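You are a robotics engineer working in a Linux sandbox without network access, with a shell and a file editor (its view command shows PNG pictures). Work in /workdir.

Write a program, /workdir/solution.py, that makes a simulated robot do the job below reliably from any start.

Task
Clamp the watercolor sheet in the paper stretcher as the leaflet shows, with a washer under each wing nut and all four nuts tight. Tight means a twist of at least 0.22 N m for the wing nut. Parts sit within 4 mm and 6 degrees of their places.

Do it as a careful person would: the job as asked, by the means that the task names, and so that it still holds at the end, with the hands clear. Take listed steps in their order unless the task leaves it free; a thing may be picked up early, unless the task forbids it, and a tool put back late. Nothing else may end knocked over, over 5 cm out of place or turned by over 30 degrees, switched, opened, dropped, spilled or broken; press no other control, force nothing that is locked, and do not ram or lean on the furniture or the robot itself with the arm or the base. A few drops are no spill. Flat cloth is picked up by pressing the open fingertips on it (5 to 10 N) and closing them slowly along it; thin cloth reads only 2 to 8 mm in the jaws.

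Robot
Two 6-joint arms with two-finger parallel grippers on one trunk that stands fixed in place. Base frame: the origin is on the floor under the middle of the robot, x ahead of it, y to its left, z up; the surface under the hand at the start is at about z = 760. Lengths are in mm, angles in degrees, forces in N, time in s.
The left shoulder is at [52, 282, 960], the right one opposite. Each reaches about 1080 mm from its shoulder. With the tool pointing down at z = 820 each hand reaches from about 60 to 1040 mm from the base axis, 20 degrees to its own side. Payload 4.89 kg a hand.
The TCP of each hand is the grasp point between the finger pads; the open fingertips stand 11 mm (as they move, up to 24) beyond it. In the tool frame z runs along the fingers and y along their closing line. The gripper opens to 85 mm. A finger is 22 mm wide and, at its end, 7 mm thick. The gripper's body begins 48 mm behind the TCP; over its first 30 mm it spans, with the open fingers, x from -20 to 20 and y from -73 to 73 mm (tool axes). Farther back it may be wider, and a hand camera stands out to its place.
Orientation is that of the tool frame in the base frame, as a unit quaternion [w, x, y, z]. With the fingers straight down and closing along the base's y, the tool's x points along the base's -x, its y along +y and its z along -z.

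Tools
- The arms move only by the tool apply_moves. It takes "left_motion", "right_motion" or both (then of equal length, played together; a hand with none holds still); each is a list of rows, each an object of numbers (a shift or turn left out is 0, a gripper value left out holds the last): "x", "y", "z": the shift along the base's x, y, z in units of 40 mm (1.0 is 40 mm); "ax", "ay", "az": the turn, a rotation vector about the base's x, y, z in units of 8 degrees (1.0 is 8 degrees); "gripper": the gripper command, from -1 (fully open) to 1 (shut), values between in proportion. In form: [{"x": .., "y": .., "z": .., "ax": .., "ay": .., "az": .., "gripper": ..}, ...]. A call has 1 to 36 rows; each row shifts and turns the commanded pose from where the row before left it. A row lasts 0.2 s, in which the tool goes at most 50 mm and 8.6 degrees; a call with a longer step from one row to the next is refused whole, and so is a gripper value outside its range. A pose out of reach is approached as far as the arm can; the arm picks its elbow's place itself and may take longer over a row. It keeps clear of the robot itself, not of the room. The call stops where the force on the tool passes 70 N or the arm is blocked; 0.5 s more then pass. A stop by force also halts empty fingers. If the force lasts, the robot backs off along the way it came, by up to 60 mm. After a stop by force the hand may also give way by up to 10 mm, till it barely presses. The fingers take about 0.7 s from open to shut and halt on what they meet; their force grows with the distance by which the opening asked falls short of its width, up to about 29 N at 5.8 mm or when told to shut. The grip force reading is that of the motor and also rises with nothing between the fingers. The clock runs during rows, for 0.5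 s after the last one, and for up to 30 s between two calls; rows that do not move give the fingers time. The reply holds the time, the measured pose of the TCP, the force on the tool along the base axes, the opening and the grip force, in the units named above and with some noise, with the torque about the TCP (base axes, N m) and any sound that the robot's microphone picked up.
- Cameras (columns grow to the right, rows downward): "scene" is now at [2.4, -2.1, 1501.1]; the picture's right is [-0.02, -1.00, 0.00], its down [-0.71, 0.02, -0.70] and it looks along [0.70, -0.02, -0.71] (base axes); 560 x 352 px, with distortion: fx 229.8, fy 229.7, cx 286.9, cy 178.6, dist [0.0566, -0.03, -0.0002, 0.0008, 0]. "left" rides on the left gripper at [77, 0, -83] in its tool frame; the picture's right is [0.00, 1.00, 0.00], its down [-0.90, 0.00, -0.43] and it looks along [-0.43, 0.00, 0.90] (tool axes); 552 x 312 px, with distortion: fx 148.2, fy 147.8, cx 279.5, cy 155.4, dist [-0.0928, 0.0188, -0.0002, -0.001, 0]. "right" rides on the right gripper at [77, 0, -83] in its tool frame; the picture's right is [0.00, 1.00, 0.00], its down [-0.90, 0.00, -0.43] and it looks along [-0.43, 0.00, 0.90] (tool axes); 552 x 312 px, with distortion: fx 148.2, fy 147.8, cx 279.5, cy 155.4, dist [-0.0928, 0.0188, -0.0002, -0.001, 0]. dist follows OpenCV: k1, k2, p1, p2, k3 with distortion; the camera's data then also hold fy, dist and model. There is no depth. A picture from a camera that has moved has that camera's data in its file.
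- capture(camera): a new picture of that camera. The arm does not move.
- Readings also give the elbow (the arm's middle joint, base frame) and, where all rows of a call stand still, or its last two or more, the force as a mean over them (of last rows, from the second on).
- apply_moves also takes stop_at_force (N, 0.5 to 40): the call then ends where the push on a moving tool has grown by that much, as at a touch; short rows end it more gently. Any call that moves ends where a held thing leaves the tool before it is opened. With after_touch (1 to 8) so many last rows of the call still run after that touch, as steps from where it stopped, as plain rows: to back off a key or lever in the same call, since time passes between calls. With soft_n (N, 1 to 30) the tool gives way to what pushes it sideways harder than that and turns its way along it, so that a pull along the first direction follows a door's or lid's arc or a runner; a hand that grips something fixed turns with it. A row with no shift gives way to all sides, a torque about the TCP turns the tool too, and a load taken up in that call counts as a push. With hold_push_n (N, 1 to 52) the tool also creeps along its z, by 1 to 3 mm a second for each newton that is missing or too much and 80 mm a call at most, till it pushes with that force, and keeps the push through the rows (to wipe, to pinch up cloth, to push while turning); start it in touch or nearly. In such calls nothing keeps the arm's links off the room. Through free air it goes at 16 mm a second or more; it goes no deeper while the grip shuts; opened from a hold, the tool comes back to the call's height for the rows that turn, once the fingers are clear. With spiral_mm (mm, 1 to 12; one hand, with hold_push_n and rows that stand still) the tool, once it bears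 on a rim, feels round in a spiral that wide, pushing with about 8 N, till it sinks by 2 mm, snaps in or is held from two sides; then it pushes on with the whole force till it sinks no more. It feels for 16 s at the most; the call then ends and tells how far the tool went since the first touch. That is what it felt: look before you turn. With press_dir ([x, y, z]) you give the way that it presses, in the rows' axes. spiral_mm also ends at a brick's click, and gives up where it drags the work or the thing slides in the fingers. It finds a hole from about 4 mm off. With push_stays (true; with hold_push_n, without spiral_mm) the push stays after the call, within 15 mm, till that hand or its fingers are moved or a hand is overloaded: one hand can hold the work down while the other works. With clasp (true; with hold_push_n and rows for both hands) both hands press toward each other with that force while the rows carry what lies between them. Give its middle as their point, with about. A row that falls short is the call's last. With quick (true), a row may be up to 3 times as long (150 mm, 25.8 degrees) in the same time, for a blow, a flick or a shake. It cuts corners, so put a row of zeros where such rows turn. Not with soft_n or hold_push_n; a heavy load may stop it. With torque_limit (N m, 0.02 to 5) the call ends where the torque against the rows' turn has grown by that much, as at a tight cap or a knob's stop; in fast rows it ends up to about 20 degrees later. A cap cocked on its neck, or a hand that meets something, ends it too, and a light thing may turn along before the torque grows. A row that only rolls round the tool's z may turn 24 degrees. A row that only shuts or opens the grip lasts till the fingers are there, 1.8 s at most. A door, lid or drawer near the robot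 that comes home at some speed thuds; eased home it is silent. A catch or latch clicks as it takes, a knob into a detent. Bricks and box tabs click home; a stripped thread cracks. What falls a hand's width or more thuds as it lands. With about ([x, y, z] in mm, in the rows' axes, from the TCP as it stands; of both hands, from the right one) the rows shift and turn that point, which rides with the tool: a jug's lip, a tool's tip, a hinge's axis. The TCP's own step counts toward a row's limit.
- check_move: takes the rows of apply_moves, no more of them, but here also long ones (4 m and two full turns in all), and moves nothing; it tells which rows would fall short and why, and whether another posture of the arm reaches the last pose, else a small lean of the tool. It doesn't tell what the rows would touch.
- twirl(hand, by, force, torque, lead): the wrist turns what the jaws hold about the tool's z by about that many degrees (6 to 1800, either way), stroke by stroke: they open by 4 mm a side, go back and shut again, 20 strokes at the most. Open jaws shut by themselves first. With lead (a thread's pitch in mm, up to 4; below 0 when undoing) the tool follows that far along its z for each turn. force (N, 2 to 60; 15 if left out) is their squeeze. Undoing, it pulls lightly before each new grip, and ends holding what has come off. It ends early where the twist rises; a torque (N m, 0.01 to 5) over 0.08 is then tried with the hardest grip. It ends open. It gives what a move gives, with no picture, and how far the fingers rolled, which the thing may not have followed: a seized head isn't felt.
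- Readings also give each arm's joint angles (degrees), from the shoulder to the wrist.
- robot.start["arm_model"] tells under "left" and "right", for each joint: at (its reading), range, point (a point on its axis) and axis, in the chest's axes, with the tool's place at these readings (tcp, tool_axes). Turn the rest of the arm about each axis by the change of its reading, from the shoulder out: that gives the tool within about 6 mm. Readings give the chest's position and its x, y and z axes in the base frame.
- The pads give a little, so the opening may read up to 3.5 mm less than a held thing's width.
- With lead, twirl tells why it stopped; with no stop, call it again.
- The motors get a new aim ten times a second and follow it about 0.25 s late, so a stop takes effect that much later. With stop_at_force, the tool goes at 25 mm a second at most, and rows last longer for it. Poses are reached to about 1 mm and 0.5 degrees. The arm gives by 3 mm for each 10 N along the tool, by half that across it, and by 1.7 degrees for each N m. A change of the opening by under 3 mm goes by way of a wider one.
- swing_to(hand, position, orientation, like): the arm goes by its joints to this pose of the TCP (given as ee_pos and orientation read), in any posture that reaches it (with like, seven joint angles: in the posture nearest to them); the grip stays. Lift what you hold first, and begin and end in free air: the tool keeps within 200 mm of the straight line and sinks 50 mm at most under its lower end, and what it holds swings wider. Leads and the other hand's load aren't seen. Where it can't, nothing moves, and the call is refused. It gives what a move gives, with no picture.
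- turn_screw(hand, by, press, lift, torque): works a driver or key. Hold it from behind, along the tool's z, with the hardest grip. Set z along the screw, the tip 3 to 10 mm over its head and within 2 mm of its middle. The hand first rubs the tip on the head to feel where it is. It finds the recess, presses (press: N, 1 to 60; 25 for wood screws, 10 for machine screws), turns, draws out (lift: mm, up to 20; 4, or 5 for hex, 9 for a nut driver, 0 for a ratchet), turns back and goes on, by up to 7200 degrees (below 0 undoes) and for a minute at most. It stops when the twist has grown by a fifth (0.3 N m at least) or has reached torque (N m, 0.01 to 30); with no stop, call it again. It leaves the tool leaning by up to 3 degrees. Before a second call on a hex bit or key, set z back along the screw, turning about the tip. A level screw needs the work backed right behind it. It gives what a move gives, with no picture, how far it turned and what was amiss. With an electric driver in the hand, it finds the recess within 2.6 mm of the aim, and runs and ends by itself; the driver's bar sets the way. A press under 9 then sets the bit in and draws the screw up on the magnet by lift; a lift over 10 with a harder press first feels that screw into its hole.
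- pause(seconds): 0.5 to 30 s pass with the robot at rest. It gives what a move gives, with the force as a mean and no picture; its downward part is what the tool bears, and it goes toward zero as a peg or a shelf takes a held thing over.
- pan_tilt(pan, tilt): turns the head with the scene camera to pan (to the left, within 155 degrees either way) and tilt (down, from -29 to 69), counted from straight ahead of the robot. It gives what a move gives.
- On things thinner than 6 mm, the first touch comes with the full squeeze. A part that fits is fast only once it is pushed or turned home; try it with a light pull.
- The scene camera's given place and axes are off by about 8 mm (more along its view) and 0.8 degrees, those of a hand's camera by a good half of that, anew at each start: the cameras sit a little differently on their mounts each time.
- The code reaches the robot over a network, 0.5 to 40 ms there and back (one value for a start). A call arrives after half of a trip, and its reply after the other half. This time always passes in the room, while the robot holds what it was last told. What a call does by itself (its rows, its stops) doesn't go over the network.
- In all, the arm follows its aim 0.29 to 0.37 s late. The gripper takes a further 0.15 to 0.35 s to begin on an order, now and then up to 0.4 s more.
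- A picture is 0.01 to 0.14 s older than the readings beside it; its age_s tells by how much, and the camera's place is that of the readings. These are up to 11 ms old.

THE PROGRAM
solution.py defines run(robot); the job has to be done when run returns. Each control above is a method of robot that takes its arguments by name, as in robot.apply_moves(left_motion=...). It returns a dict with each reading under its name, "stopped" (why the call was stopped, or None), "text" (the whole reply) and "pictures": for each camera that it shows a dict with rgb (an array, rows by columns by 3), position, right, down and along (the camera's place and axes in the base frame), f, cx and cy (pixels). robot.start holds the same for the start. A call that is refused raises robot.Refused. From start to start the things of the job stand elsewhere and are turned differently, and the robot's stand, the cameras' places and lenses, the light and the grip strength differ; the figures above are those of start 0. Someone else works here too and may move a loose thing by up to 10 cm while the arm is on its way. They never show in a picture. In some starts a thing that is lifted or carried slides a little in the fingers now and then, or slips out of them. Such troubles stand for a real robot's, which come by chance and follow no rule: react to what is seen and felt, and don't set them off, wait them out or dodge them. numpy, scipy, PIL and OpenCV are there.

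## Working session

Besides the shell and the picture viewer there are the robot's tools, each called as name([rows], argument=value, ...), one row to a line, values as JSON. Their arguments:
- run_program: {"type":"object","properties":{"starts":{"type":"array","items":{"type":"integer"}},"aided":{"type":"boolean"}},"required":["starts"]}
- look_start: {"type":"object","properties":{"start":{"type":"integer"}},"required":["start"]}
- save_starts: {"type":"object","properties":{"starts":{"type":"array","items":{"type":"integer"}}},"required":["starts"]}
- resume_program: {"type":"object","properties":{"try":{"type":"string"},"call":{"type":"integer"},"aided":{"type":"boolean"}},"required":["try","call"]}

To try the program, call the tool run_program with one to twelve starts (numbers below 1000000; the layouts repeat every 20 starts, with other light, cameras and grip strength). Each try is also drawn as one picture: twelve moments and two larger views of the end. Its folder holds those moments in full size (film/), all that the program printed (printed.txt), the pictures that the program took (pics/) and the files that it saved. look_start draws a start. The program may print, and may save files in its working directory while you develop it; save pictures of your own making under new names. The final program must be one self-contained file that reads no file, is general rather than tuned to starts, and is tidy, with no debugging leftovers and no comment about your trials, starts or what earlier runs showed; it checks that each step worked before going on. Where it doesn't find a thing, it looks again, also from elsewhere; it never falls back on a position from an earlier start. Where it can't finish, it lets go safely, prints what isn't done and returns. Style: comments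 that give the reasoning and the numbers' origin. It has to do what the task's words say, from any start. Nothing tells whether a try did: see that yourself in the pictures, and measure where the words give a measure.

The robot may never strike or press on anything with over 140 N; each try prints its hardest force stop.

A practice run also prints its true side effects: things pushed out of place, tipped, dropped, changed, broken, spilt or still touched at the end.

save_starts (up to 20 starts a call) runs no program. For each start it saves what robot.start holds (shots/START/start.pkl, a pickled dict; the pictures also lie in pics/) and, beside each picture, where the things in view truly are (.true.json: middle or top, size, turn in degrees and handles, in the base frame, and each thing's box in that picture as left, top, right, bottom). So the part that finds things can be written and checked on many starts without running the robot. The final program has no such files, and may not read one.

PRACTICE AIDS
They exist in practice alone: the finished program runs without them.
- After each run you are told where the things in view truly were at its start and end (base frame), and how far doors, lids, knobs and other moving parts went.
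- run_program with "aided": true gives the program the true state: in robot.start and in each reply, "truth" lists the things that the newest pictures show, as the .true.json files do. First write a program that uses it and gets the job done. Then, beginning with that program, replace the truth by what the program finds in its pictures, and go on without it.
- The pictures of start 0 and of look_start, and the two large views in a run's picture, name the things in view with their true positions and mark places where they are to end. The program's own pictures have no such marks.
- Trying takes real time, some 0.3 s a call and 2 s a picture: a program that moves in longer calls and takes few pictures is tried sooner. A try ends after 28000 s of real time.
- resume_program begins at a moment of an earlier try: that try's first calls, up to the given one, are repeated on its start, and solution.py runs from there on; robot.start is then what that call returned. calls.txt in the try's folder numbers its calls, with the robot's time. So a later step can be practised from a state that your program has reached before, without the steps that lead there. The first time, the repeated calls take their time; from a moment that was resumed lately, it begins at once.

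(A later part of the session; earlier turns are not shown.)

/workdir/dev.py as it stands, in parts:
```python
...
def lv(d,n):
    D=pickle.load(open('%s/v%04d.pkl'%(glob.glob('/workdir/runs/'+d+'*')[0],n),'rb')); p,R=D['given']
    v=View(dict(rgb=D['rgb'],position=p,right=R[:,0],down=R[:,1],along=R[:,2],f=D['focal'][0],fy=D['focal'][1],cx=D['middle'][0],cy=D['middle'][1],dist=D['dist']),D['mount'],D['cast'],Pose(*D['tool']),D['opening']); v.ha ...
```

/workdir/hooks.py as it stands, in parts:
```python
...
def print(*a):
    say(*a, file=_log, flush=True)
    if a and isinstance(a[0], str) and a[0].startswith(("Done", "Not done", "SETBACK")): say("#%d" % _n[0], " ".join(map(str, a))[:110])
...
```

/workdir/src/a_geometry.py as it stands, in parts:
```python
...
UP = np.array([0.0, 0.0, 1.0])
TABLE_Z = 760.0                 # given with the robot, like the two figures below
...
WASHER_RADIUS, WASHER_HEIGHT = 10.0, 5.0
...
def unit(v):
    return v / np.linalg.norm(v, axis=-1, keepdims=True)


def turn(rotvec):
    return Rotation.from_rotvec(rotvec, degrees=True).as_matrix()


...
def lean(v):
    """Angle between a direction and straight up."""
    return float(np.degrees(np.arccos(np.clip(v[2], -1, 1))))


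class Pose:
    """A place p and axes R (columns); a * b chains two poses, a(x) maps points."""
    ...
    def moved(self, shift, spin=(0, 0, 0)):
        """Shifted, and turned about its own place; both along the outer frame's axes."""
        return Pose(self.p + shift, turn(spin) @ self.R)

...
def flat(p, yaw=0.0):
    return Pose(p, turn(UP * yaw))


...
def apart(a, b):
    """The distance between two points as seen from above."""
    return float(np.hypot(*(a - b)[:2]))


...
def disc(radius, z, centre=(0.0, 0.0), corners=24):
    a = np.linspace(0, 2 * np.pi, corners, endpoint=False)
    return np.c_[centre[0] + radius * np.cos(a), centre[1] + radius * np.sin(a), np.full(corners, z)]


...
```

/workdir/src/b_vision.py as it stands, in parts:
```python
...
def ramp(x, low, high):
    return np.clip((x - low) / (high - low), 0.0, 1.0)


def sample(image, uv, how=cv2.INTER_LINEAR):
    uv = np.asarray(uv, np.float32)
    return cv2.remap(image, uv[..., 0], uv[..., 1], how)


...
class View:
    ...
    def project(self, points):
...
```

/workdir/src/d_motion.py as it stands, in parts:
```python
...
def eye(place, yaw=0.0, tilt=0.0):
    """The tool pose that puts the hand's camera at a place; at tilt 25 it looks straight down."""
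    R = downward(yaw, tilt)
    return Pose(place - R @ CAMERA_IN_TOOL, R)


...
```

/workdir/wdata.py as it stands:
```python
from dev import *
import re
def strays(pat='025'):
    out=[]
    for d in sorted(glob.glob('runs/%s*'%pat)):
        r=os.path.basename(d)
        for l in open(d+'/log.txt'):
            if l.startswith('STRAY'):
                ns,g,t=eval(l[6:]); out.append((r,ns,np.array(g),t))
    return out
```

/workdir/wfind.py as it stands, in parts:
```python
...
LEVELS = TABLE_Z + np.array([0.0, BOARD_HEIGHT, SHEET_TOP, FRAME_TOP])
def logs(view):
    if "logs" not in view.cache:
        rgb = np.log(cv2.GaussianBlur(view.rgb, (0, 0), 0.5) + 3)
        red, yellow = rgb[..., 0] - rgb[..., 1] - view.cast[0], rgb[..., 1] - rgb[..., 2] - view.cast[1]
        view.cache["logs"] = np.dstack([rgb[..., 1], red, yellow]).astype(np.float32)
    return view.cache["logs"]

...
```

View /workdir/v/a.png

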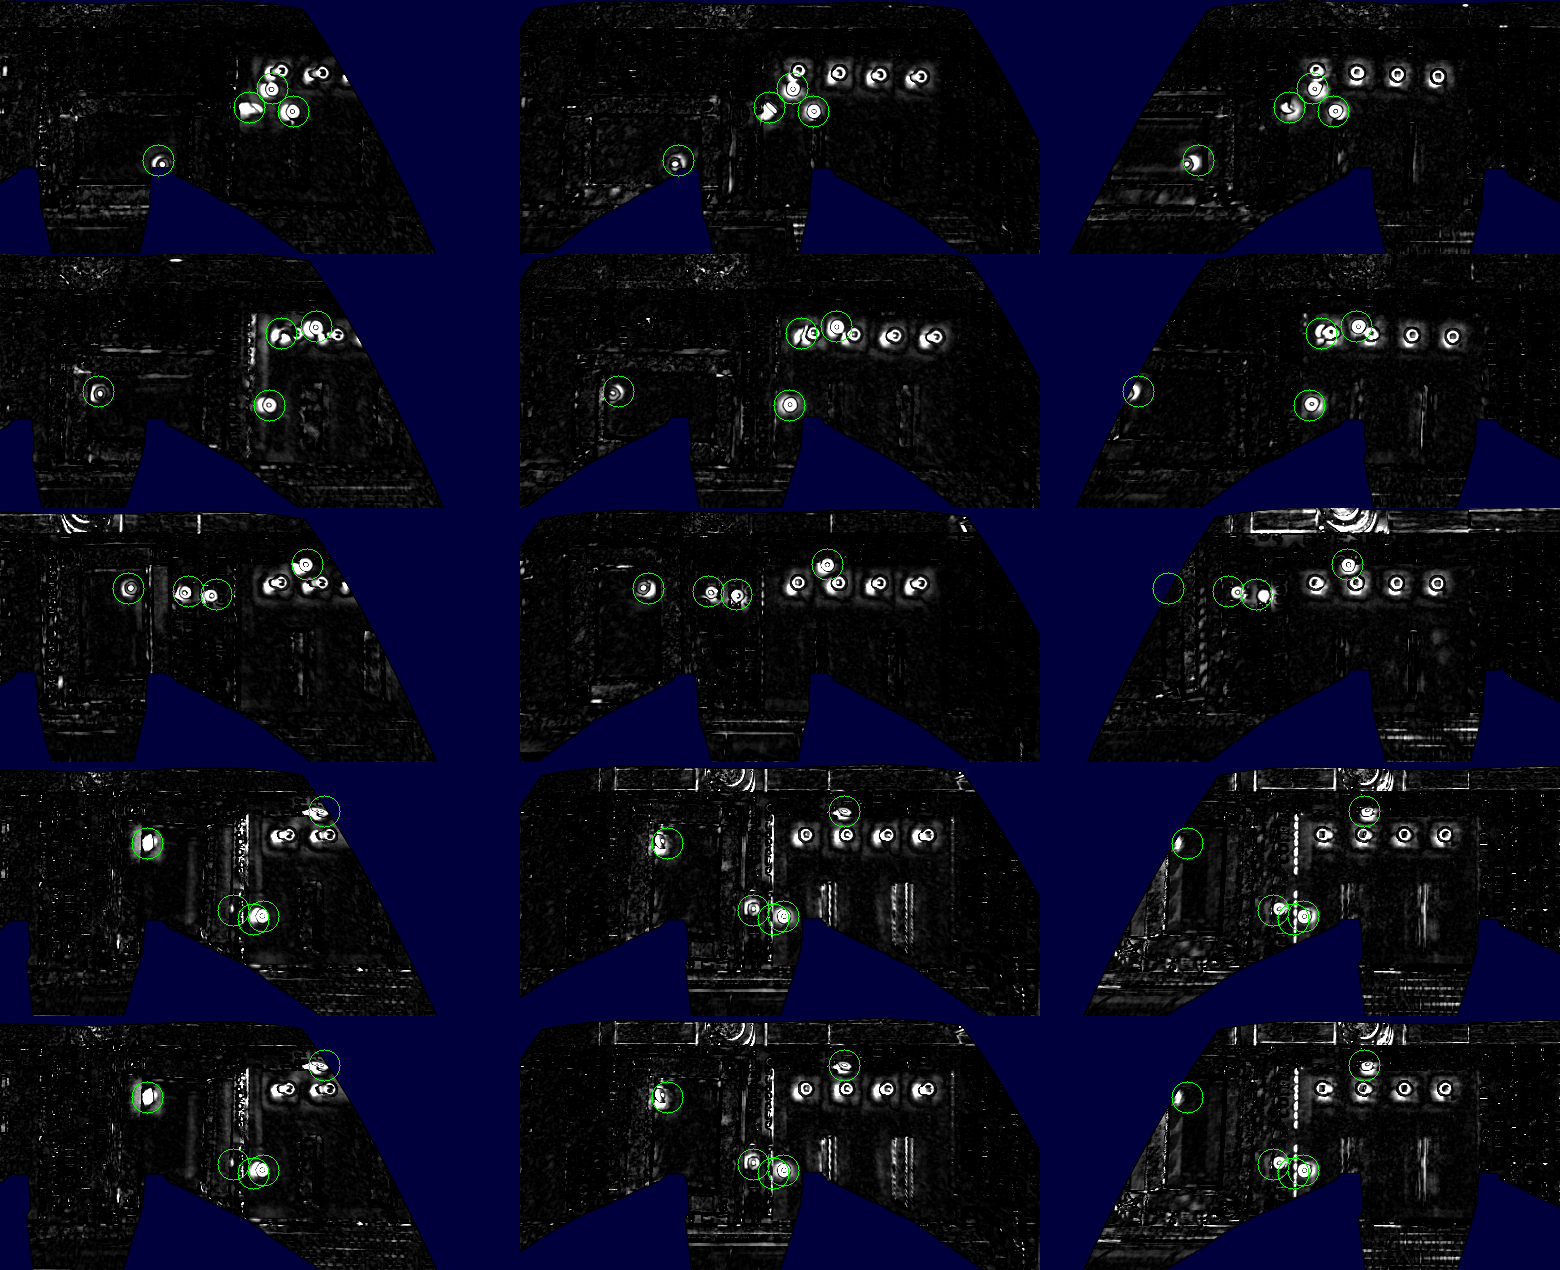

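```bash
cd /workdir && cat > wfind2.py <<'E'
from wdata import *
from wfind import logs, LEVELS
P=dict(k=0.06,far=1.0,tint=0.8,hole=0.6,rough=0.7,base=0.75,drop=0.35,bright=0.5,w=1.2)
def likeness(pose, views, shifts, P=P):
    """pose: the washer's middle."""
    rim = disc(1.0, 0, corners=20)
    total = count = 0
    for view in views:
        L = logs(view)
        move = (view.project(pose.p + shifts) - view.project(pose.p))[:, None]
        at = lambda local, aside=0: sample(L, view.project(pose(local)) + aside + move)
        sight = pose.R.T @ unit(view.camera.p - pose.p)
        face = UP * np.sign(sight[2]) * WASHER_HEIGHT / 2
        near = rim[rim @ sight > 0.35]
        radial = np.r_[rim, near]
        points = radial * WASHER_RADIUS + np.r_[[face] * len(rim), np.reshape([-face] * len(near), (-1, 3))]
        along = unit(view.project(pose(points + 0.1 * np.cross(UP, radial))) - view.project(pose(points))) * P['w']
        across = along[:, ::-1] * (1, -1)
        a, b = (np.linalg.norm(at(points, d) - at(points, -d), axis=2) for d in (across, along))
        edge = (np.maximum(a - b, 0) / (a + P['k'])).mean(1)
        ring, hole = at(rim[::2] * 7 + face), at(face[None])[:, 0, 0]
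        plain = ramp(abs(sight[2]), 0.25, 0.55)
        tint = lambda s: ramp(np.hypot(s[..., 1] + 0.02, s[..., 2] + 0.05), 0.08, 0.25).mean(1)
        rough = np.abs(ring[..., 0] - np.median(ring[..., 0], 1, keepdims=True)).mean(1)
        dark = np.quantile(ring[..., 0], 0.25, axis=1) - hole
        s = edge * (1 - plain * ramp(rough, 0.04, 0.2) * P['rough']) * (P['base'] + plain * (P['hole'] * ramp(dark, 0.0, 0.3) - P['drop']))
        # what looks upward
        up = pose.R[2]
        tops = rim[::2] * 7 + face if abs(up[2]) > 0.6 else rim[rim @ up > 0.7] * WASHER_RADIUS
        top = at(tops)
        ground = at((disc(16, 0, corners=12)) @ view.camera.R.T @ pose.R)
        s = s * (1 - P['tint'] * tint(top)) * (1 - P['bright'] * ramp(np.median(ground[..., 0], 1) - np.median(top[..., 0], 1), -0.15, 0.15))
        seen = sample(view.clear, view.project(pose.p)[None] + move, cv2.INTER_NEAREST)[:, 0]
        total, count = total + s * seen, count + seen
    return total / np.maximum(count, 2)

def search(views, near, P=P, reach=20):
    grid = np.mgrid[-reach:reach+1:2, -reach:reach+1:2].reshape(2, -1).T
    shifts = np.array([(*xy, z - TABLE_Z - 15) for z in LEVELS for xy in grid], float)
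    found = []
    for tilt, step in ((0, 360), (25, 45), (48, 30), (70, 20), (90, 20)):
        height = WASHER_RADIUS * np.sin(np.radians(tilt)) + WASHER_HEIGHT / 2 * np.cos(np.radians(tilt))
        for yaw in range(0, 180 if tilt == 90 else 360, step):
            pose = flat((*near[:2], TABLE_Z + 15 + height), yaw) * Pose(R=turn((0, tilt, 0)))
            s = likeness(pose, views, shifts, P)
            found.append((s.max(), pose.moved(shifts[s.argmax()])))
    fine = np.mgrid[-1:2, -1:2, -1:2].reshape(3, -1).T * 0.7
    def refined(pose, spins, fine):
        for spin in spins:
            tries = []
            for w in np.r_[np.zeros((1, 3)), np.eye(3)[:2], -np.eye(3)[:2]][:5 if spin else 1] * spin:
                p = pose * Pose(R=turn(w))
                sc = likeness(p, views, fine, P); tries.append((sc.max(), p.moved(fine[sc.argmax()])))
            s, pose = max(tries, key=lambda f: f[0])
        return s, pose
    level = refined(found[0][1], (0, 0), fine)
    free = max((refined(p, (10, 10, 5), fine) for _, p in sorted(found, key=lambda f: -f[0])[:6]), key=lambda f: f[0])
    return level, free
if __name__=='__main__':
    S=strays()
    for i,(r,ns,g,t) in enumerate(S):
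        V=[lv(r,n) for n in ns]; t0=time.time(); (sl,pl),(s,p)=search(V,g); dt=time.time()-t0
        tl=min(t['tilt'],180-t['tilt']); oth=[]
        for a in ((55,0,0),(0,55,0),(0,-55,0),(-55,0,0))[i%2::2]:
            _,(s2,p2)=search(V,g+a)
            if all(apart(p2.p,np.array(x[3]['centre']))>6 for x in S if x[0]==r) and s2<0.6: oth.append('%.2f/%.0f'%(s2,lean(p2.R[:,2])))
        print(i,'z%d t%d'%(t['centre'][2],tl),'flat %.2f'%sl,(pl.p-t['centre']).round(1),'free %.2f'%s,(p.p-t['centre']).round(1),'lean %.0f'%lean(p.R[:,2]),'| other',*oth,'%.1fs'%dt,flush=True)
E
python3 wfind2.py | sed -E 's/ +/ /g'
```

```text
0 z770 t0 flat 0.74 [-0.2 0.3 1.2] free 0.74 [-0.2 0.3 1.2] lean 0 | other 0.28/43 0.23/70 6.6s
1 z777 t90 flat 0.09 [-15.7 -19.6 4.9] free 0.30 [-0.4 -0.3 -0.4] lean 90 | other 0.28/115 5.5s
2 z770 t0 flat 0.76 [-0.7 -0.2 1.2] free 0.76 [-0.7 0.5 0.5] lean 5 | other 0.19/53 4.6s
3 z784 t0 flat 0.49 [0.5 0.3 0. ] free 0.50 [ 0.5 0.3 -0.7] lean 5 | other 0.23/56 0.33/110 4.1s
4 z784 t0 flat 0.32 [-0.8 1.5 0.7] free 0.35 [-0.8 0.8 -0.7] lean 15 | other 0.46/63 0.23/61 6.2s
5 z777 t0 flat 0.45 [-1.7 -0.6 4.9] free 0.75 [-0.5 0.7 -0.4] lean 14 | other 0.17/55 0.18/70 5.2s
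6 z762 t0 flat 0.52 [-1.2 0.3 1.9] free 0.55 [-1.1 0.3 2.4] lean 16 | other 0.51/48 0.45/70 5.9s
7 z770 t0 flat 0.77 [-0.2 0.4 1.9] free 0.77 [-0.2 0.4 1.9] lean 5 | other 0.22/66 0.27/80 4.2s
8 z777 t90 flat 0.06 [ 5.3 10.4 -13.1] free 0.31 [ 0.7 -1.6 -7.4] lean 75 | other 0.16/50 0.26/65 5.8s
9 z770 t0 flat 0.76 [0.2 1.1 0.5] free 0.76 [0.2 1.1 0.5] lean 0 | other 0.21/14 0.25/75 6.2s
10 z784 t0 flat 0.47 [-0.4 1.3 -1.4] free 0.49 [-0.4 1.3 -1.4] lean 10 | other 0.48/58 0.26/65 6.0s
11 z770 t0 flat 0.75 [-0.9 0.9 1.9] free 0.75 [-0.2 0.9 1.2] lean 5 | other 0.25/53 0.21/95 4.9s
12 z784 t0 flat 0.52 [-0.2 0.7 -0.7] free 0.54 [-0.2 1.4 -0.7] lean 5 | other 0.31/65 0.16/61 4.0s
13 z784 t0 flat 0.45 [ 0.1 1. -0.7] free 0.46 [ 0.1 0.3 -0.7] lean 5 | other 0.29/70 0.32/71 4.5s
14 z762 t0 flat 0.66 [-0.2 1.4 -0.2] free 0.67 [-0.2 1.4 -0.9] lean 5 | other 0.18/65 0.34/95 5.6s
15 z770 t0 flat 0.72 [0.5 0.6 1.2] free 0.73 [ 0.5 0.6 -0.2] lean 5 | other 0.19/75 0.37/65 4.7s
16 z784 t0 flat 0.51 [-0.1 0.2 -0.7] free 0.53 [-0.8 0.2 -0.7] lean 10 | other 0.27/80 0.29/60 5.4s
17 z770 t0 flat 0.71 [-0.4 0.2 1.2] free 0.71 [-0.4 0.2 1.9] lean 0 | other 0.31/85 0.25/85 5.8s
18 z762 t0 flat 0.68 [-0.6 -0.5 0.5] free 0.70 [-0.6 -0.5 0.5] lean 5 | other 0.20/65 0.25/60 4.7s
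19 z762 t0 flat 0.66 [-0.1 1. 0.5] free 0.66 [-0.8 0.3 1.2] lean 11 | other 0.18/80 0.25/65 3.7s
20 z784 t0 flat 0.35 [ 0.1 -1.8 0. ] free 0.35 [ 0.1 -1.8 0.7] lean 5 | other 0.46/61 0.17/56 3.8s
21 z770 t0 flat 0.76 [-0. 0.9 1.2] free 0.76 [-0. 0.9 0.5] lean 5 | other 0.23/43 0.24/90 4.1s
22 z784 t0 flat 0.41 [-0.2 -0.2 -0.7] free 0.43 [-0.2 -0.2 -0.7] lean 11 | other 0.38/55 0.17/60 3.9s
23 z770 t0 flat 0.71 [-0.1 -0.7 0.5] free 0.72 [-0.1 -0.7 0.5] lean 5 | other 0.26/85 0.26/81 5.7s
24 z777 t90 flat 0.08 [ 1.1 -22.2 -15.9] free 0.35 [-0.9 1.7 2.4] lean 90 | other 0.44/55 0.30/61 4.1s
25 z769 t53 flat 0.36 [-2. 0.9 1.5] free 0.53 [-0. 0.9 0.8] lean 39 | other 0.57/23 0.30/76 3.9s
26 z790 t90 flat 0.10 [-0.8 7.3 7.3] free 0.34 [-14.2 24. 13.4] lean 95 | other 0.24/59 0.17/90 4.4s
27 z762 t0 flat 0.63 [-1. 0.8 1.9] free 0.66 [-1. 0.8 1.2] lean 11 | other 0.25/65 3.9s
28 z770 t0 flat 0.73 [-0.1 1.5 0.5] free 0.73 [-0.1 1.5 0.5] lean 0 | other 0.39/55 4.2s
29 z784 t0 flat 0.52 [-0.3 0.3 -0.7] free 0.54 [-1. 0.3 -0.7] lean 11 | other 0.26/75 0.31/80 4.3s
30 z2 t0 flat 0.09 [ -5.3 -15.2 768.5] free 0.12 [ -7.2 -17.2 777.7] lean 70 | other 0.27/48 0.24/65 3.8s
31 z762 t0 flat 0.73 [-0.7 -0.4 0.5] free 0.73 [-0. 0.3 0.5] lean 5 | other 0.26/65 0.20/95 4.4s
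32 z774 t27 flat 0.49 [ 0.9 -1.2 -2.1] free 0.61 [ 0.2 -0.5 1.2] lean 27 | other 0.18/48 0.13/15 6.4s
```

```bash
cd /workdir && ls && wc -l src/*.py && cat build.sh && cat src/a_geometry.py
```

```text
base.py
build.sh
cal1.py
calf.py
cam.py
data.py
dev.py
drop.py
e1.py
ed.py
fixL0.npy
fixR0.npy
hooks.py
jam.py
lay.py
lg.sh
m1.py
pics
roll.py
runs
scatter.py
sh.py
shots
sm.sh
sol_019.py
sol_024.py
solution.py
src
src_old1
src_old2
src_old3
src_old4
src_old5
src_old6
src_old7
start0
t1.py
t10.py
t11.py
t12.py
t13.py
t14.py
t15.py
t16.py
t17.py
t18.py
t19.py
t2.py
t20.py
t21.py
t22.py
t23.py
t24.py
t25.py
t26.py
t27.py
t28.py
t29.py
t3.py
t30.py
t31.py
t32.py
t33.py
t34.py
t35.out
t35.py
t36.py
t37.ok
t37.py
t38.py
t39.out
t39.py
t39b.out
t4.py
t40.py
t41.py
t42.py
t43.pkl
t43.py
t44.py
t45.py
t46.py
t5.py
t6.py
t7.py
t8.py
t9.py
tr.py
v
wcases.pkl
wdata.py
wdiff.py
wfind.py
wfind2.py
x1.py
x2.py
x3.py
  174 src/a_geometry.py
  300 src/b_vision.py
  186 src/c_finding.py
  205 src/d_motion.py
  254 src/e_place.py
  632 src/f_job.py
 1751 total
#!/bin/bash
cd /workdir
if [ "$1" = final ]; then cat src/[a-z]_*.py | grep -v '#D$' > solution.py; else cat src/[a-z]_*.py hooks.py $@ > solution.py; fi
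python3 -c "import ast;ast.parse(open('/workdir/solution.py').read())" && wc -l solution.py
import itertools

import cv2
import numpy as np
from scipy.optimize import least_squares
from scipy.spatial.transform import Rotation

# ------------------------------------------------------------------------------------------
# Geometry.  Millimetres and degrees throughout; part sizes are measured from close pictures.
# ------------------------------------------------------------------------------------------
UP = np.array([0.0, 0.0, 1.0])
TABLE_Z = 760.0                 # given with the robot, like the two figures below
CAMERA_IN_TOOL = np.array([77.0, 0.0, -83.0])
FULL_OPENING = 85.0

BASE_SIZE = (236.0, 170.0, 20.0)             # its edges are eased by 1.75 mm
STUD_X, STUD_Y, STUD_TOP = 92.0, 61.0, 47.0     # in the base's frame, from its underside
SHEET_SIZE = (210.0, 148.0, 0.8)
BAR_WIDTH, BAR_HEIGHT = 26.0, 14.0              # the laps are 26 mm long and half as high
PLAY = 0.7                                      # of a bar's holes on their studs, either way
WASHER_RADIUS, WASHER_HEIGHT = 10.0, 5.0
HUB_RADIUS, HUB_HEIGHT = 7.0, 10.5
BOARD_HEIGHT = 8.0                              # the grey boards that the parts come on
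REST_HEIGHT, PEG_HEIGHT = 24.0, 15.0            # of the sheet and the washers as they come
SHEET_TOP = BASE_SIZE[2] + SHEET_SIZE[2]        # heights in the stretcher's frame
FRAME_TOP = SHEET_TOP + BAR_HEIGHT
NUT_SEAT = FRAME_TOP + WASHER_HEIGHT


def vec(x=0.0, y=0.0, z=0.0):
    return np.array([x, y, z], float)


def unit(v):
    return v / np.linalg.norm(v, axis=-1, keepdims=True)


def turn(rotvec):
    return Rotation.from_rotvec(rotvec, degrees=True).as_matrix()


def rotvec(matrix):
    return Rotation.from_matrix(matrix).as_rotvec(degrees=True)


def wrap(angle, period=360.0):
    return (angle + period / 2) % period - period / 2


def heading(v):
    return float(np.degrees(np.arctan2(v[1], v[0])))


def toward(yaw):
    return vec(np.cos(np.radians(yaw)), np.sin(np.radians(yaw)))


def lean(v):
    """Angle between a direction and straight up."""
    return float(np.degrees(np.arccos(np.clip(v[2], -1, 1))))


class Pose:
    """A place p and axes R (columns); a * b chains two poses, a(x) maps points."""

    def __init__(self, p=(0, 0, 0), R=np.eye(3)):
        self.p, self.R = np.array(p, float), np.array(R, float)

    def __call__(self, points):
        return np.asarray(points, float) @ self.R.T + self.p

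    def __mul__(self, other):
        return Pose(self(other.p), self.R @ other.R)

    def inverse(self):
        return Pose(-self.R.T @ self.p, self.R.T)

    def moved(self, shift, spin=(0, 0, 0)):
        """Shifted, and turned about its own place; both along the outer frame's axes."""
        return Pose(self.p + shift, turn(spin) @ self.R)

    @property
    def yaw(self):
        return heading(self.R[:, 0])


def flat(p, yaw=0.0):
    return Pose(p, turn(UP * yaw))


def facing(pose, yaw):
    """The same pose of a part that is alike end for end, with its x within 90 degrees of yaw."""
    return pose if abs(wrap(pose.yaw - yaw)) <= 90 else pose * flat((0, 0, 0), 180)


def apart(a, b):
    """The distance between two points as seen from above."""
    return float(np.hypot(*(a - b)[:2]))


def downward(yaw=0.0, tilt=0.0):
    """Tool axes with the fingers down.  The camera looks along yaw; tilt swings them back."""
    return turn(UP * yaw) @ turn((0, tilt, 0)) @ np.diag([-1.0, 1.0, -1.0])


def fingertip(opening):
    """How far the tips stand beyond the TCP: they swing on 57 mm links, from 11 to 24 mm."""
    return 24.2 - 57.0 + np.sqrt(57.0 ** 2 - (opening / 2 - 6.0) ** 2)


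def rolled(pose, angle):
    """The pose turned about its own x."""
    return pose * Pose(R=turn((angle, 0, 0)))


def rolled_by(pose):
    """How far a pose is rolled about its x, to the nearest quarter turn."""
    return 90 * round(heading(pose.R[2, ::-1]) / 90)


def box(xs, ys, zs):
    return np.array(list(itertools.product(xs, ys, zs)), float)


def disc(radius, z, centre=(0.0, 0.0), corners=24):
    a = np.linspace(0, 2 * np.pi, corners, endpoint=False)
    return np.c_[centre[0] + radius * np.cos(a), centre[1] + radius * np.sin(a), np.full(corners, z)]


class Shape:
    """A part as its colour, convex solids (corner lists) and the lower and upper rim of each hole.

    `spacing` is that of the points on its outline, `mouth` the height at which a stud enters it.
    """

    def __init__(self, name, colour, solids, holes=(), spacing=4.0, mouth=0.0):
        self.name, self.colour, self.solids, self.holes = name, colour, solids, holes
        self.spacing, self.mouth = spacing, mouth
        self.corners = np.concatenate(solids)
        self.length = np.ptp(self.corners[:, 0])
        self.spine = np.outer(np.linspace(-0.4, 0.4, 9), (self.length, 0, 0))


def bar_shape(name, hole_x, lap_zs):
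    half, sides = BAR_WIDTH / 2, (-BAR_WIDTH / 2, BAR_WIDTH / 2)
    solids = [box((half - hole_x, hole_x - half), sides, (-7, 7)),
              box((-hole_x - half, hole_x + half), sides, lap_zs)]
    holes = [[disc(3.5, z, (s * hole_x, 0), 12) for z in lap_zs] for s in (1, -1)]
    return Shape(name, "mahogany", solids, holes, 3.0, lap_zs[0])


def wing(side):
    profile = [(5.5, 3), (11, 4.5), (16, 10), (17, 14), (15.5, 18.5), (13, 20), (9.5, 19.5), (7, 15), (5.5, 10)]
    return np.array([(side * r, y, z) for r, z in profile for y in (-1.8, 1.8)])


STUDS = np.array([(STUD_X, STUD_Y), (-STUD_X, -STUD_Y), (STUD_X, -STUD_Y), (-STUD_X, STUD_Y)])

# Frames: x along the length (the wings), z up; the origin is under the middle, for bars in it.
BASE = Shape("stretcher", "pine", [np.r_[box((-118, 118), (-85, 85), (1.75, BASE_SIZE[2] - 1.75)),
                                         box((-116.25, 116.25), (-83.25, 83.25), (0, BASE_SIZE[2]))]])
SHEET = Shape("sheet", "white", [box((-105, 105), (-74, 74), (0, SHEET_SIZE[2]))],
              [[disc(4.5, z, s, 12) for z in (0, SHEET_SIZE[2])] for s in STUDS])
BAR_SIDES = PLAY + BAR_WIDTH * np.array([-0.5, 0.5])       # of a fitted bar, outward from its studs
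FRAME = Shape("frame", "mahogany",
              [box((-105, 105), s * (STUD_Y + BAR_SIDES), (SHEET_TOP, FRAME_TOP)) for s in (1, -1)]
              + [box(s * (STUD_X + BAR_SIDES), (-74, 74), (SHEET_TOP, FRAME_TOP)) for s in (1, -1)])
SHORT_BAR = bar_shape("short bar", STUD_Y, (-7, 0))
LONG_BAR = bar_shape("long bar", STUD_X, (0, 7))
BARS = (SHORT_BAR, LONG_BAR)
WASHER = Shape("washer", "nylon", [np.r_[disc(WASHER_RADIUS, 0), disc(WASHER_RADIUS, WASHER_HEIGHT)]], (), 1.5)
NUT = Shape("wing nut", "brass", [np.r_[disc(HUB_RADIUS, 0), disc(6.3, HUB_HEIGHT)], wing(1), wing(-1)], (), 1.2)
```

```bash
cd /workdir && cat src/b_vision.py
```

```text
# ------------------------------------------------------------------------------------------
# Pictures
# ------------------------------------------------------------------------------------------
def ramp(x, low, high):
    return np.clip((x - low) / (high - low), 0.0, 1.0)


def sample(image, uv, how=cv2.INTER_LINEAR):
    uv = np.asarray(uv, np.float32)
    return cv2.remap(image, uv[..., 0], uv[..., 1], how)


def peak_offset(before, at, after):
    """Where a parabola through three samples peaks, from the middle one."""
    return np.clip((before - after) / np.minimum(2 * (before - 2 * at + after), -1e-9), -0.5, 0.5)


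class View:
    """One picture with its camera; `tool` and `opening` tell where the own fingers hide things."""

    def __init__(self, picture, mount=np.zeros(6), cast=None, tool=None, opening=FULL_OPENING):
        self.rgb = np.asarray(picture["rgb"], np.float32)
        u, _, vt = np.linalg.svd(np.array([picture[k] for k in ("right", "down", "along")], float).T)
        self.given = Pose(picture["position"], u @ vt)
        self.focal = np.array([picture["f"], picture.get("fy", picture["f"])])
        self.middle = np.array([picture["cx"], picture["cy"]])
        self.dist = np.array(picture.get("dist", np.zeros(5)), float)
        self.tool, self.opening = tool, opening
        self.cast = self.own_cast() if cast is None else cast
        self.set_mount(mount)

    def set_mount(self, mount):
        """Corrects the given camera pose by a shift and a turn in the camera's own axes."""
        self.camera = self.given * Pose(mount[:3], turn(mount[3:]))
        self.cache = {}

    def own_cast(self):
        """The median log colour ratios: most of the room is near grey, so this is the cast."""
        part = self.rgb[:self.rgb.shape[0] * 2 // 3] + 3
        return np.median(np.log(part[..., :2] / part[..., 1:]).reshape(-1, 2), axis=0)

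    def distort(self, x, y):
        k1, k2, p1, p2, k3 = self.dist
        r2 = x * x + y * y
        gain = 1 + r2 * (k1 + r2 * (k2 + r2 * k3))
        return (x * gain + 2 * p1 * x * y + p2 * (r2 + 2 * x * x),
                y * gain + p1 * (r2 + 2 * y * y) + 2 * p2 * x * y)

    def project(self, points):
        q = (np.asarray(points, float) - self.camera.p) @ self.camera.R
        # The lens polynomial folds back far outside the picture, so such points are pushed away.
        off_axis = np.hypot(q[..., 0], q[..., 1])
        limit = 2.4 if self.dist[1] >= 0 else 1.6
        depth = np.maximum(q[..., 2], off_axis / limit + 1e-6)
        uv = np.stack(self.distort(q[..., 0] / depth, q[..., 1] / depth), -1) * self.focal
        return self.middle + uv * np.where(depth > q[..., 2], 3.0, 1.0)[..., None]

    def plan(self, image, area, z, step=1.0, how=cv2.INTER_LINEAR):
        """The image as seen from above on the level z; rows run along x, columns along y."""
        x, y = np.meshgrid(np.arange(area[0], area[1], step), np.arange(area[2], area[3], step), indexing="ij")
        return sample(image, self.project(np.stack([x, y, np.full_like(x, z)], -1)), how)

    def paint(self, solids, pose, grow=0):
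        """The mask of convex solids; their edges are cut up because the lens bends them."""
        mask = np.zeros(self.rgb.shape[:2], np.uint8)
        for solid in solids:
            ring = pose(solid)[self.hull(pose(solid))]
            dense = np.linspace(ring, np.roll(ring, -1, 0), 8, endpoint=False).swapaxes(0, 1)
            cv2.fillPoly(mask, [np.int32(self.project(dense.reshape(-1, 3)) * 8)], 1, shift=3)
        return cv2.dilate(mask, np.ones((2 * grow + 1,) * 2, np.uint8))

    def gnomonic(self, points, toward):
        """Central projection on a plane that faces `toward`; straight lines stay straight."""
        axis = unit(toward - self.camera.p)
        across = unit(np.cross(self.camera.R[:, 1], axis))
        d = points - self.camera.p
        return 1000 * np.c_[d @ across, d @ np.cross(axis, across)] / np.maximum(d @ axis, 1.0)[:, None]

    def hull(self, points):
        xy = self.gnomonic(points, points.mean(0)).astype(np.float32)
        return cv2.convexHull(xy, returnPoints=False).ravel()

    @property
    def clear(self):
        """1 where the picture shows the room, 0 at its border and on the own gripper."""
        if "clear" not in self.cache:
            mask = np.zeros(self.rgb.shape[:2], np.uint8)
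            mask[2:-2, 20:-20] = 1
            if self.tool is not None:
                tip, gap = fingertip(self.opening), self.opening / 2
                solids = [box((-20, 20), (-75, 75), (-75, tip - 62))]
                for s in (1, -1):
                    solids.append(box((-11, 11), (s * gap, s * (gap + 8)), (tip - 40, tip)))
                    solids.append(np.r_[box((-11, 11), (s * gap, s * (gap + 9)), (tip - 8,)),
                                        box((-18, 18), (s * gap, s * (gap + 22)), (tip - 42,)),
                                        box((-20, 20), (0, s * 72), (-70,))])
                mask[self.paint(solids, self.tool, 2) > 0] = 0
            self.cache["clear"] = mask
        return self.cache["clear"]

    def colour(self, name):
        """How much each pixel looks like a material, 0 to 1, from log ratios less the cast.

        As (red/green, green/blue) the cloth reads (0, 0), the grey boards (-0.06, -0.12), the
        base (0.06, 0.12), the bars (0.25, 0.1), red print (0.7, -0.2) and brass (0.2, 0.8).
        """
        if name not in self.cache:
            rgb = cv2.GaussianBlur(self.rgb, (0, 0), 0.6) + 3
            red = np.log(rgb[..., 0] / rgb[..., 1]) - self.cast[0]
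            yellow = np.log(rgb[..., 1] / rgb[..., 2]) - self.cast[1]
            light = np.log(rgb[..., 1] / np.median(rgb[:rgb.shape[0] * 2 // 3, :, 1]))
            if name == "pine":
                like = ramp(red + yellow, 0.03, 0.16) * ramp(red, 0.22, 0.14) * ramp(yellow, 0.45, 0.3)
            elif name == "mahogany":
                like = (ramp(red, 0.06, 0.17) * ramp(red - yellow, -0.12, -0.02) * ramp(red - yellow, 0.5, 0.35)
                        * ramp(yellow, -0.16, -0.08))
            elif name == "wood":
                like = np.maximum(self.colour("pine"), self.colour("mahogany"))
            elif name == "brass":
                like = ramp(yellow + 0.25 * np.clip(-light, -0.5, 0.6), 0.3, 0.6) * ramp(red, 0.5, 0.35)
            elif name == "nylon":       # small and white: lighter than what lies around it
                nearby = cv2.medianBlur(self.rgb[..., 1].astype(np.uint8), 41) + 3.0
                like = ramp(np.log(rgb[..., 1] / nearby), 0.05, 0.4) * ramp(red + yellow, 0.22, 0.12)
            else:                       # paper: in the hand's shadow it is no lighter than most of the room
                like = ramp(light, -0.35, 0.8) * ramp(red + yellow, 0.12, 0.04)
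            self.cache[name] = like.astype(np.float32)
        return self.cache[name]


def calibrate(views, area):
    """Finds how a hand camera really sits, from the cloth's print seen in several poses.

    The right mount makes all views agree on the table's plane.
    """
    mount, half = np.zeros(6), 10
    for reach in (26, 4, 3):        # the given mount can put the print 25 mm off
        for view in views:
            view.set_mount(mount)
        plans = [v.plan(v.rgb.mean(2), area, TABLE_Z, 1.0, cv2.INTER_CUBIC) for v in views]
        margin = np.ones((2 * (half + min(reach, 12)) + 1,) * 2, np.uint8)
        usable = [cv2.erode(v.plan(v.clear, area, TABLE_Z, 1.0, cv2.INTER_NEAREST), margin, borderValue=0)
                  for v in views]
        padded = [cv2.copyMakeBorder(p, *[reach] * 4, cv2.BORDER_REPLICATE) for p in plans]
        pairs = []
        for i, j in itertools.combinations(range(len(views)), 2):
            corners = cv2.goodFeaturesToTrack(plans[i], 100, 0.01, 10, mask=usable[i] & usable[j], blockSize=9)
            found = []
            for c, r in ([] if corners is None else corners[:, 0].astype(int)):
                match = cv2.matchTemplate(
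                    padded[j][r - half:r + half + 2 * reach + 1, c - half:c + half + 2 * reach + 1],
                    plans[i][r - half:r + half + 1, c - half:c + half + 1], cv2.TM_CCOEFF_NORMED)
                a, b = np.unravel_index(match.argmax(), match.shape)
                if match[a, b] > 0.85 and 0 < a < 2 * reach and 0 < b < 2 * reach:
                    spot = vec(area[0] + r, area[2] + c, TABLE_Z)
                    found.append((spot, spot + vec(a - reach + peak_offset(*match[a - 1:a + 2, b]),
                                                   b - reach + peak_offset(*match[a, b - 1:b + 2]))))
            if found:
                pairs.append([(views[k].given, views[k].camera.inverse()(spots))
                              for k, spots in zip((i, j), np.swapaxes(found, 0, 1))])
        if sum(len(pair[0][1]) for pair in pairs) < 40:
            break

        def landing(x, given, rays):
            camera = given * Pose(x[:3], turn(x[3:]))
            rays = rays @ camera.R.T
            return camera.p[:2] + rays[:, :2] * (TABLE_Z - camera.p[2]) / rays[:, 2:]

        def misfit(x):
            return np.concatenate([(landing(x, *a) - landing(x, *b)).ravel() for a, b in pairs])

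        mount = least_squares(misfit, mount, loss="cauchy", f_scale=0.4 if reach < 10 else 1.0).x
    return mount


# ------------------------------------------------------------------------------------------
# Fitting a part's outline to pictures
# ------------------------------------------------------------------------------------------
ON_LEVEL = (50, 50, 0, 0, 0, 30)        # how freely a fit may shift (mm) and turn (degrees)
ANY_WAY = (50, 50, 50, 30, 30, 30)


def outline(shape, pose, view):
    """Points of the part on its visible outline, and the picture's direction out of the part."""
    solids = [pose(s) for s in shape.solids]
    middle = pose(shape.corners).mean(0)
    flats = [view.gnomonic(s, middle).astype(np.float32) for s in solids]
    hulls = [cv2.convexHull(f, returnPoints=False).ravel() for f in flats]
    rings = [(k, solids[k][h], 1) for k, h in enumerate(hulls)]
    rims = [pose(hole[int(pose.R[2, 2] > 0)]) for hole in shape.holes if abs(pose.R[2, 2]) > 0.6]
    rings += [(None, rim[view.hull(rim)], -1) for rim in rims]
    points, ahead, signs, on_hole = [], [], [], []
    for k, ring, sign in rings:
        edges = np.roll(ring, -1, 0) - ring
        lengths = np.linalg.norm(edges, axis=1)
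        ends = np.cumsum(lengths)
        along = np.arange(0.5 * shape.spacing, ends[-1], shape.spacing if sign > 0 else 1.5)
        n = np.searchsorted(ends, along)
        spots = ring[n] + edges[n] * (1 - (ends[n] - along) / lengths[n])[:, None]
        xy = view.gnomonic(spots, middle)
        outward = view.gnomonic(spots + 0.1 * unit(edges[n]), middle) - xy
        outward = unit(np.c_[outward[:, 1], -outward[:, 0]] + 1e-12)
        keep = np.ones(len(spots), bool)
        if k is not None:       # where another of its solids lies right outside, there is no outline
            probes = xy + outward * 700 / np.linalg.norm(middle - view.camera.p)
            for other, (f, h) in enumerate(zip(flats, hulls)):
                if other != k:
                    keep &= [cv2.pointPolygonTest(f[h], (float(x), float(y)), False) < 0 for x, y in probes]
        points.append(spots[keep])
        ahead.append(spots[keep] + 0.1 * unit(edges[n])[keep])
        signs.append(np.full(keep.sum(), sign))
    points, ahead, signs = map(np.concatenate, (points, ahead, signs))
    tangent = unit(view.project(ahead) - view.project(points) + 1e-12)
    return points, np.c_[tangent[:, 1], -tangent[:, 0]] * signs[:, None], signs < 0


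def find_edges(shape, pose, view, reach, clear):
    """Looks up to `reach` pixels across the outline for the part's edge.

    An edge is where the colour changes most while the part's own colour ends.  Returns the
    points, their directions, where the edge was found, how plain it is there (0 to 1), and
    which points are on holes.
    """
    points, normals, on_hole = outline(shape, pose, view)
    uv = view.project(points)
    steps = np.arange(-reach - 2.5, reach + 2.6, 0.5)
    seen = sample(clear, uv[:, None] + normals[:, None] * vec(-2, 0, 2)[:, None], cv2.INTER_NEAREST).all(1)
    if seen.sum() < 4:
        return points[:0], normals[:0], uv[:0], np.zeros(0), on_hole[:0]
    points, normals, uv, on_hole = points[seen], normals[seen], uv[seen], on_hole[seen]
    lines = uv[:, None] + normals[:, None] * steps[:, None]
    sideways = 0.8 * np.c_[normals[:, 1], -normals[:, 0]][:, None]
    rgb = sum(sample(view.rgb, lines + s * sideways, cv2.INTER_CUBIC) for s in (-1, 0, 1)) / 3
    like = sample(view.colour(shape.colour), lines)
    if shape.colour == "mahogany":      # a bar's hole shows its own dark wall, so it goes by brightness
        light = rgb.mean(2)
        like[on_hole] = (light / (light.max(1, keepdims=True) + 1))[on_hole]
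    n = len(steps)
    ending = sum(like[:, 5 - k:n - 5 - k] - like[:, 5 + k:n - 5 + k] for k in (2, 3, 4, 5)) / 4
    change = np.linalg.norm(rgb[:, 6:n - 4] - rgb[:, 4:n - 6], axis=2)
    inner = steps[5:-5]
    score = np.maximum(ending, 0) * change * np.exp(-0.5 * (inner / (reach + 0.5)) ** 2)
    score *= sample(clear, lines[:, 5:-5], cv2.INTER_NEAREST)
    rows, best = np.arange(len(uv)), np.clip(score.argmax(1), 1, len(inner) - 2)
    plain = ramp(ending[rows, best], 0.08, 0.35) * ramp(change[rows, best], 1.5, 6.0)
    for _ in range(2):                  # climb to the steepest point, which blur does not shift
        near = np.stack([change[rows, best + k] for k in (-1, 0, 1)])
        best = np.clip(best + near.argmax(0) - 1, 1, len(inner) - 2)
    offset = inner[best] + 0.5 * peak_offset(*(change[rows, best + k] for k in (-1, 0, 1)))
    return points, normals, uv + normals * offset[:, None], plain, on_hole


def fit(shape, start, views, freedom=ANY_WAY, reaches=(6, 4, 2, 1.5), axes=np.eye(3), hidden=()):
    """Moves a part's pose until its outline lies on the edges in the pictures.

    `freedom` is the expected size of the shifts along and the turns about `axes` (0: none);
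    `hidden` lists (shape, pose) of things in front.  The returned pose carries `quality`, the
    share of its visible outline that lies on an edge, and `holes`, the same for its holes alone.
    """
    freedom = np.array(freedom, float)
    masks = []
    for view in views:
        mask = view.clear.copy()
        for other, where in hidden:
            mask[view.paint(other.solids, where, 2) > 0] = 0
        masks.append(mask)

    def posed(x):
        return start.moved(axes @ (x[:3] * freedom[:3]), axes @ (x[3:] * freedom[3:]))

    def gaps(x, found):
        pose = posed(x)
        return np.concatenate([((v.project(pose(local)) - at) * normals).sum(1) for v, local, normals, at in found])

    x = np.zeros(6)
    for reach in reaches:
        pose, found, plain, on_hole = posed(x), [], [], []
        for view, mask in zip(views, masks):
            points, normals, at, clarity, holes = find_edges(shape, pose, view, reach, mask)
            found.append((view, pose.inverse()(points), normals, at))
            plain.append(clarity)
            on_hole.append(holes)
        plain, on_hole = np.concatenate(plain), np.concatenate(on_hole)
        gap = gaps(x, found)
        if len(gap) == 0:
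            break
        slope = np.stack([(gaps(x + 1e-3 * e, found) - gap) / 1e-3 for e in np.eye(6)], 1)
        step = np.zeros(6)
        for scale in np.geomspace(reach, max(0.3, reach / 4), 6):
            # Neighbouring points err together, hence an error of a whole pixel for each of them.
            weight = plain / (1 + ((gap + slope @ step) / scale) ** 2)
            step = -np.linalg.solve(slope.T @ (weight[:, None] * slope) + np.eye(6), slope.T @ (weight * gap) + x)
        x = x + step
    pose = posed(x)
    gap = gaps(x, found)
    agrees = plain * ramp(np.abs(gap), 1.0, 0.5)
    pose.quality = float(agrees.mean()) if len(gap) >= 12 else 0.0
    pose.holes = float(agrees[on_hole].mean()) if on_hole.any() else 0.0
    return pose
```

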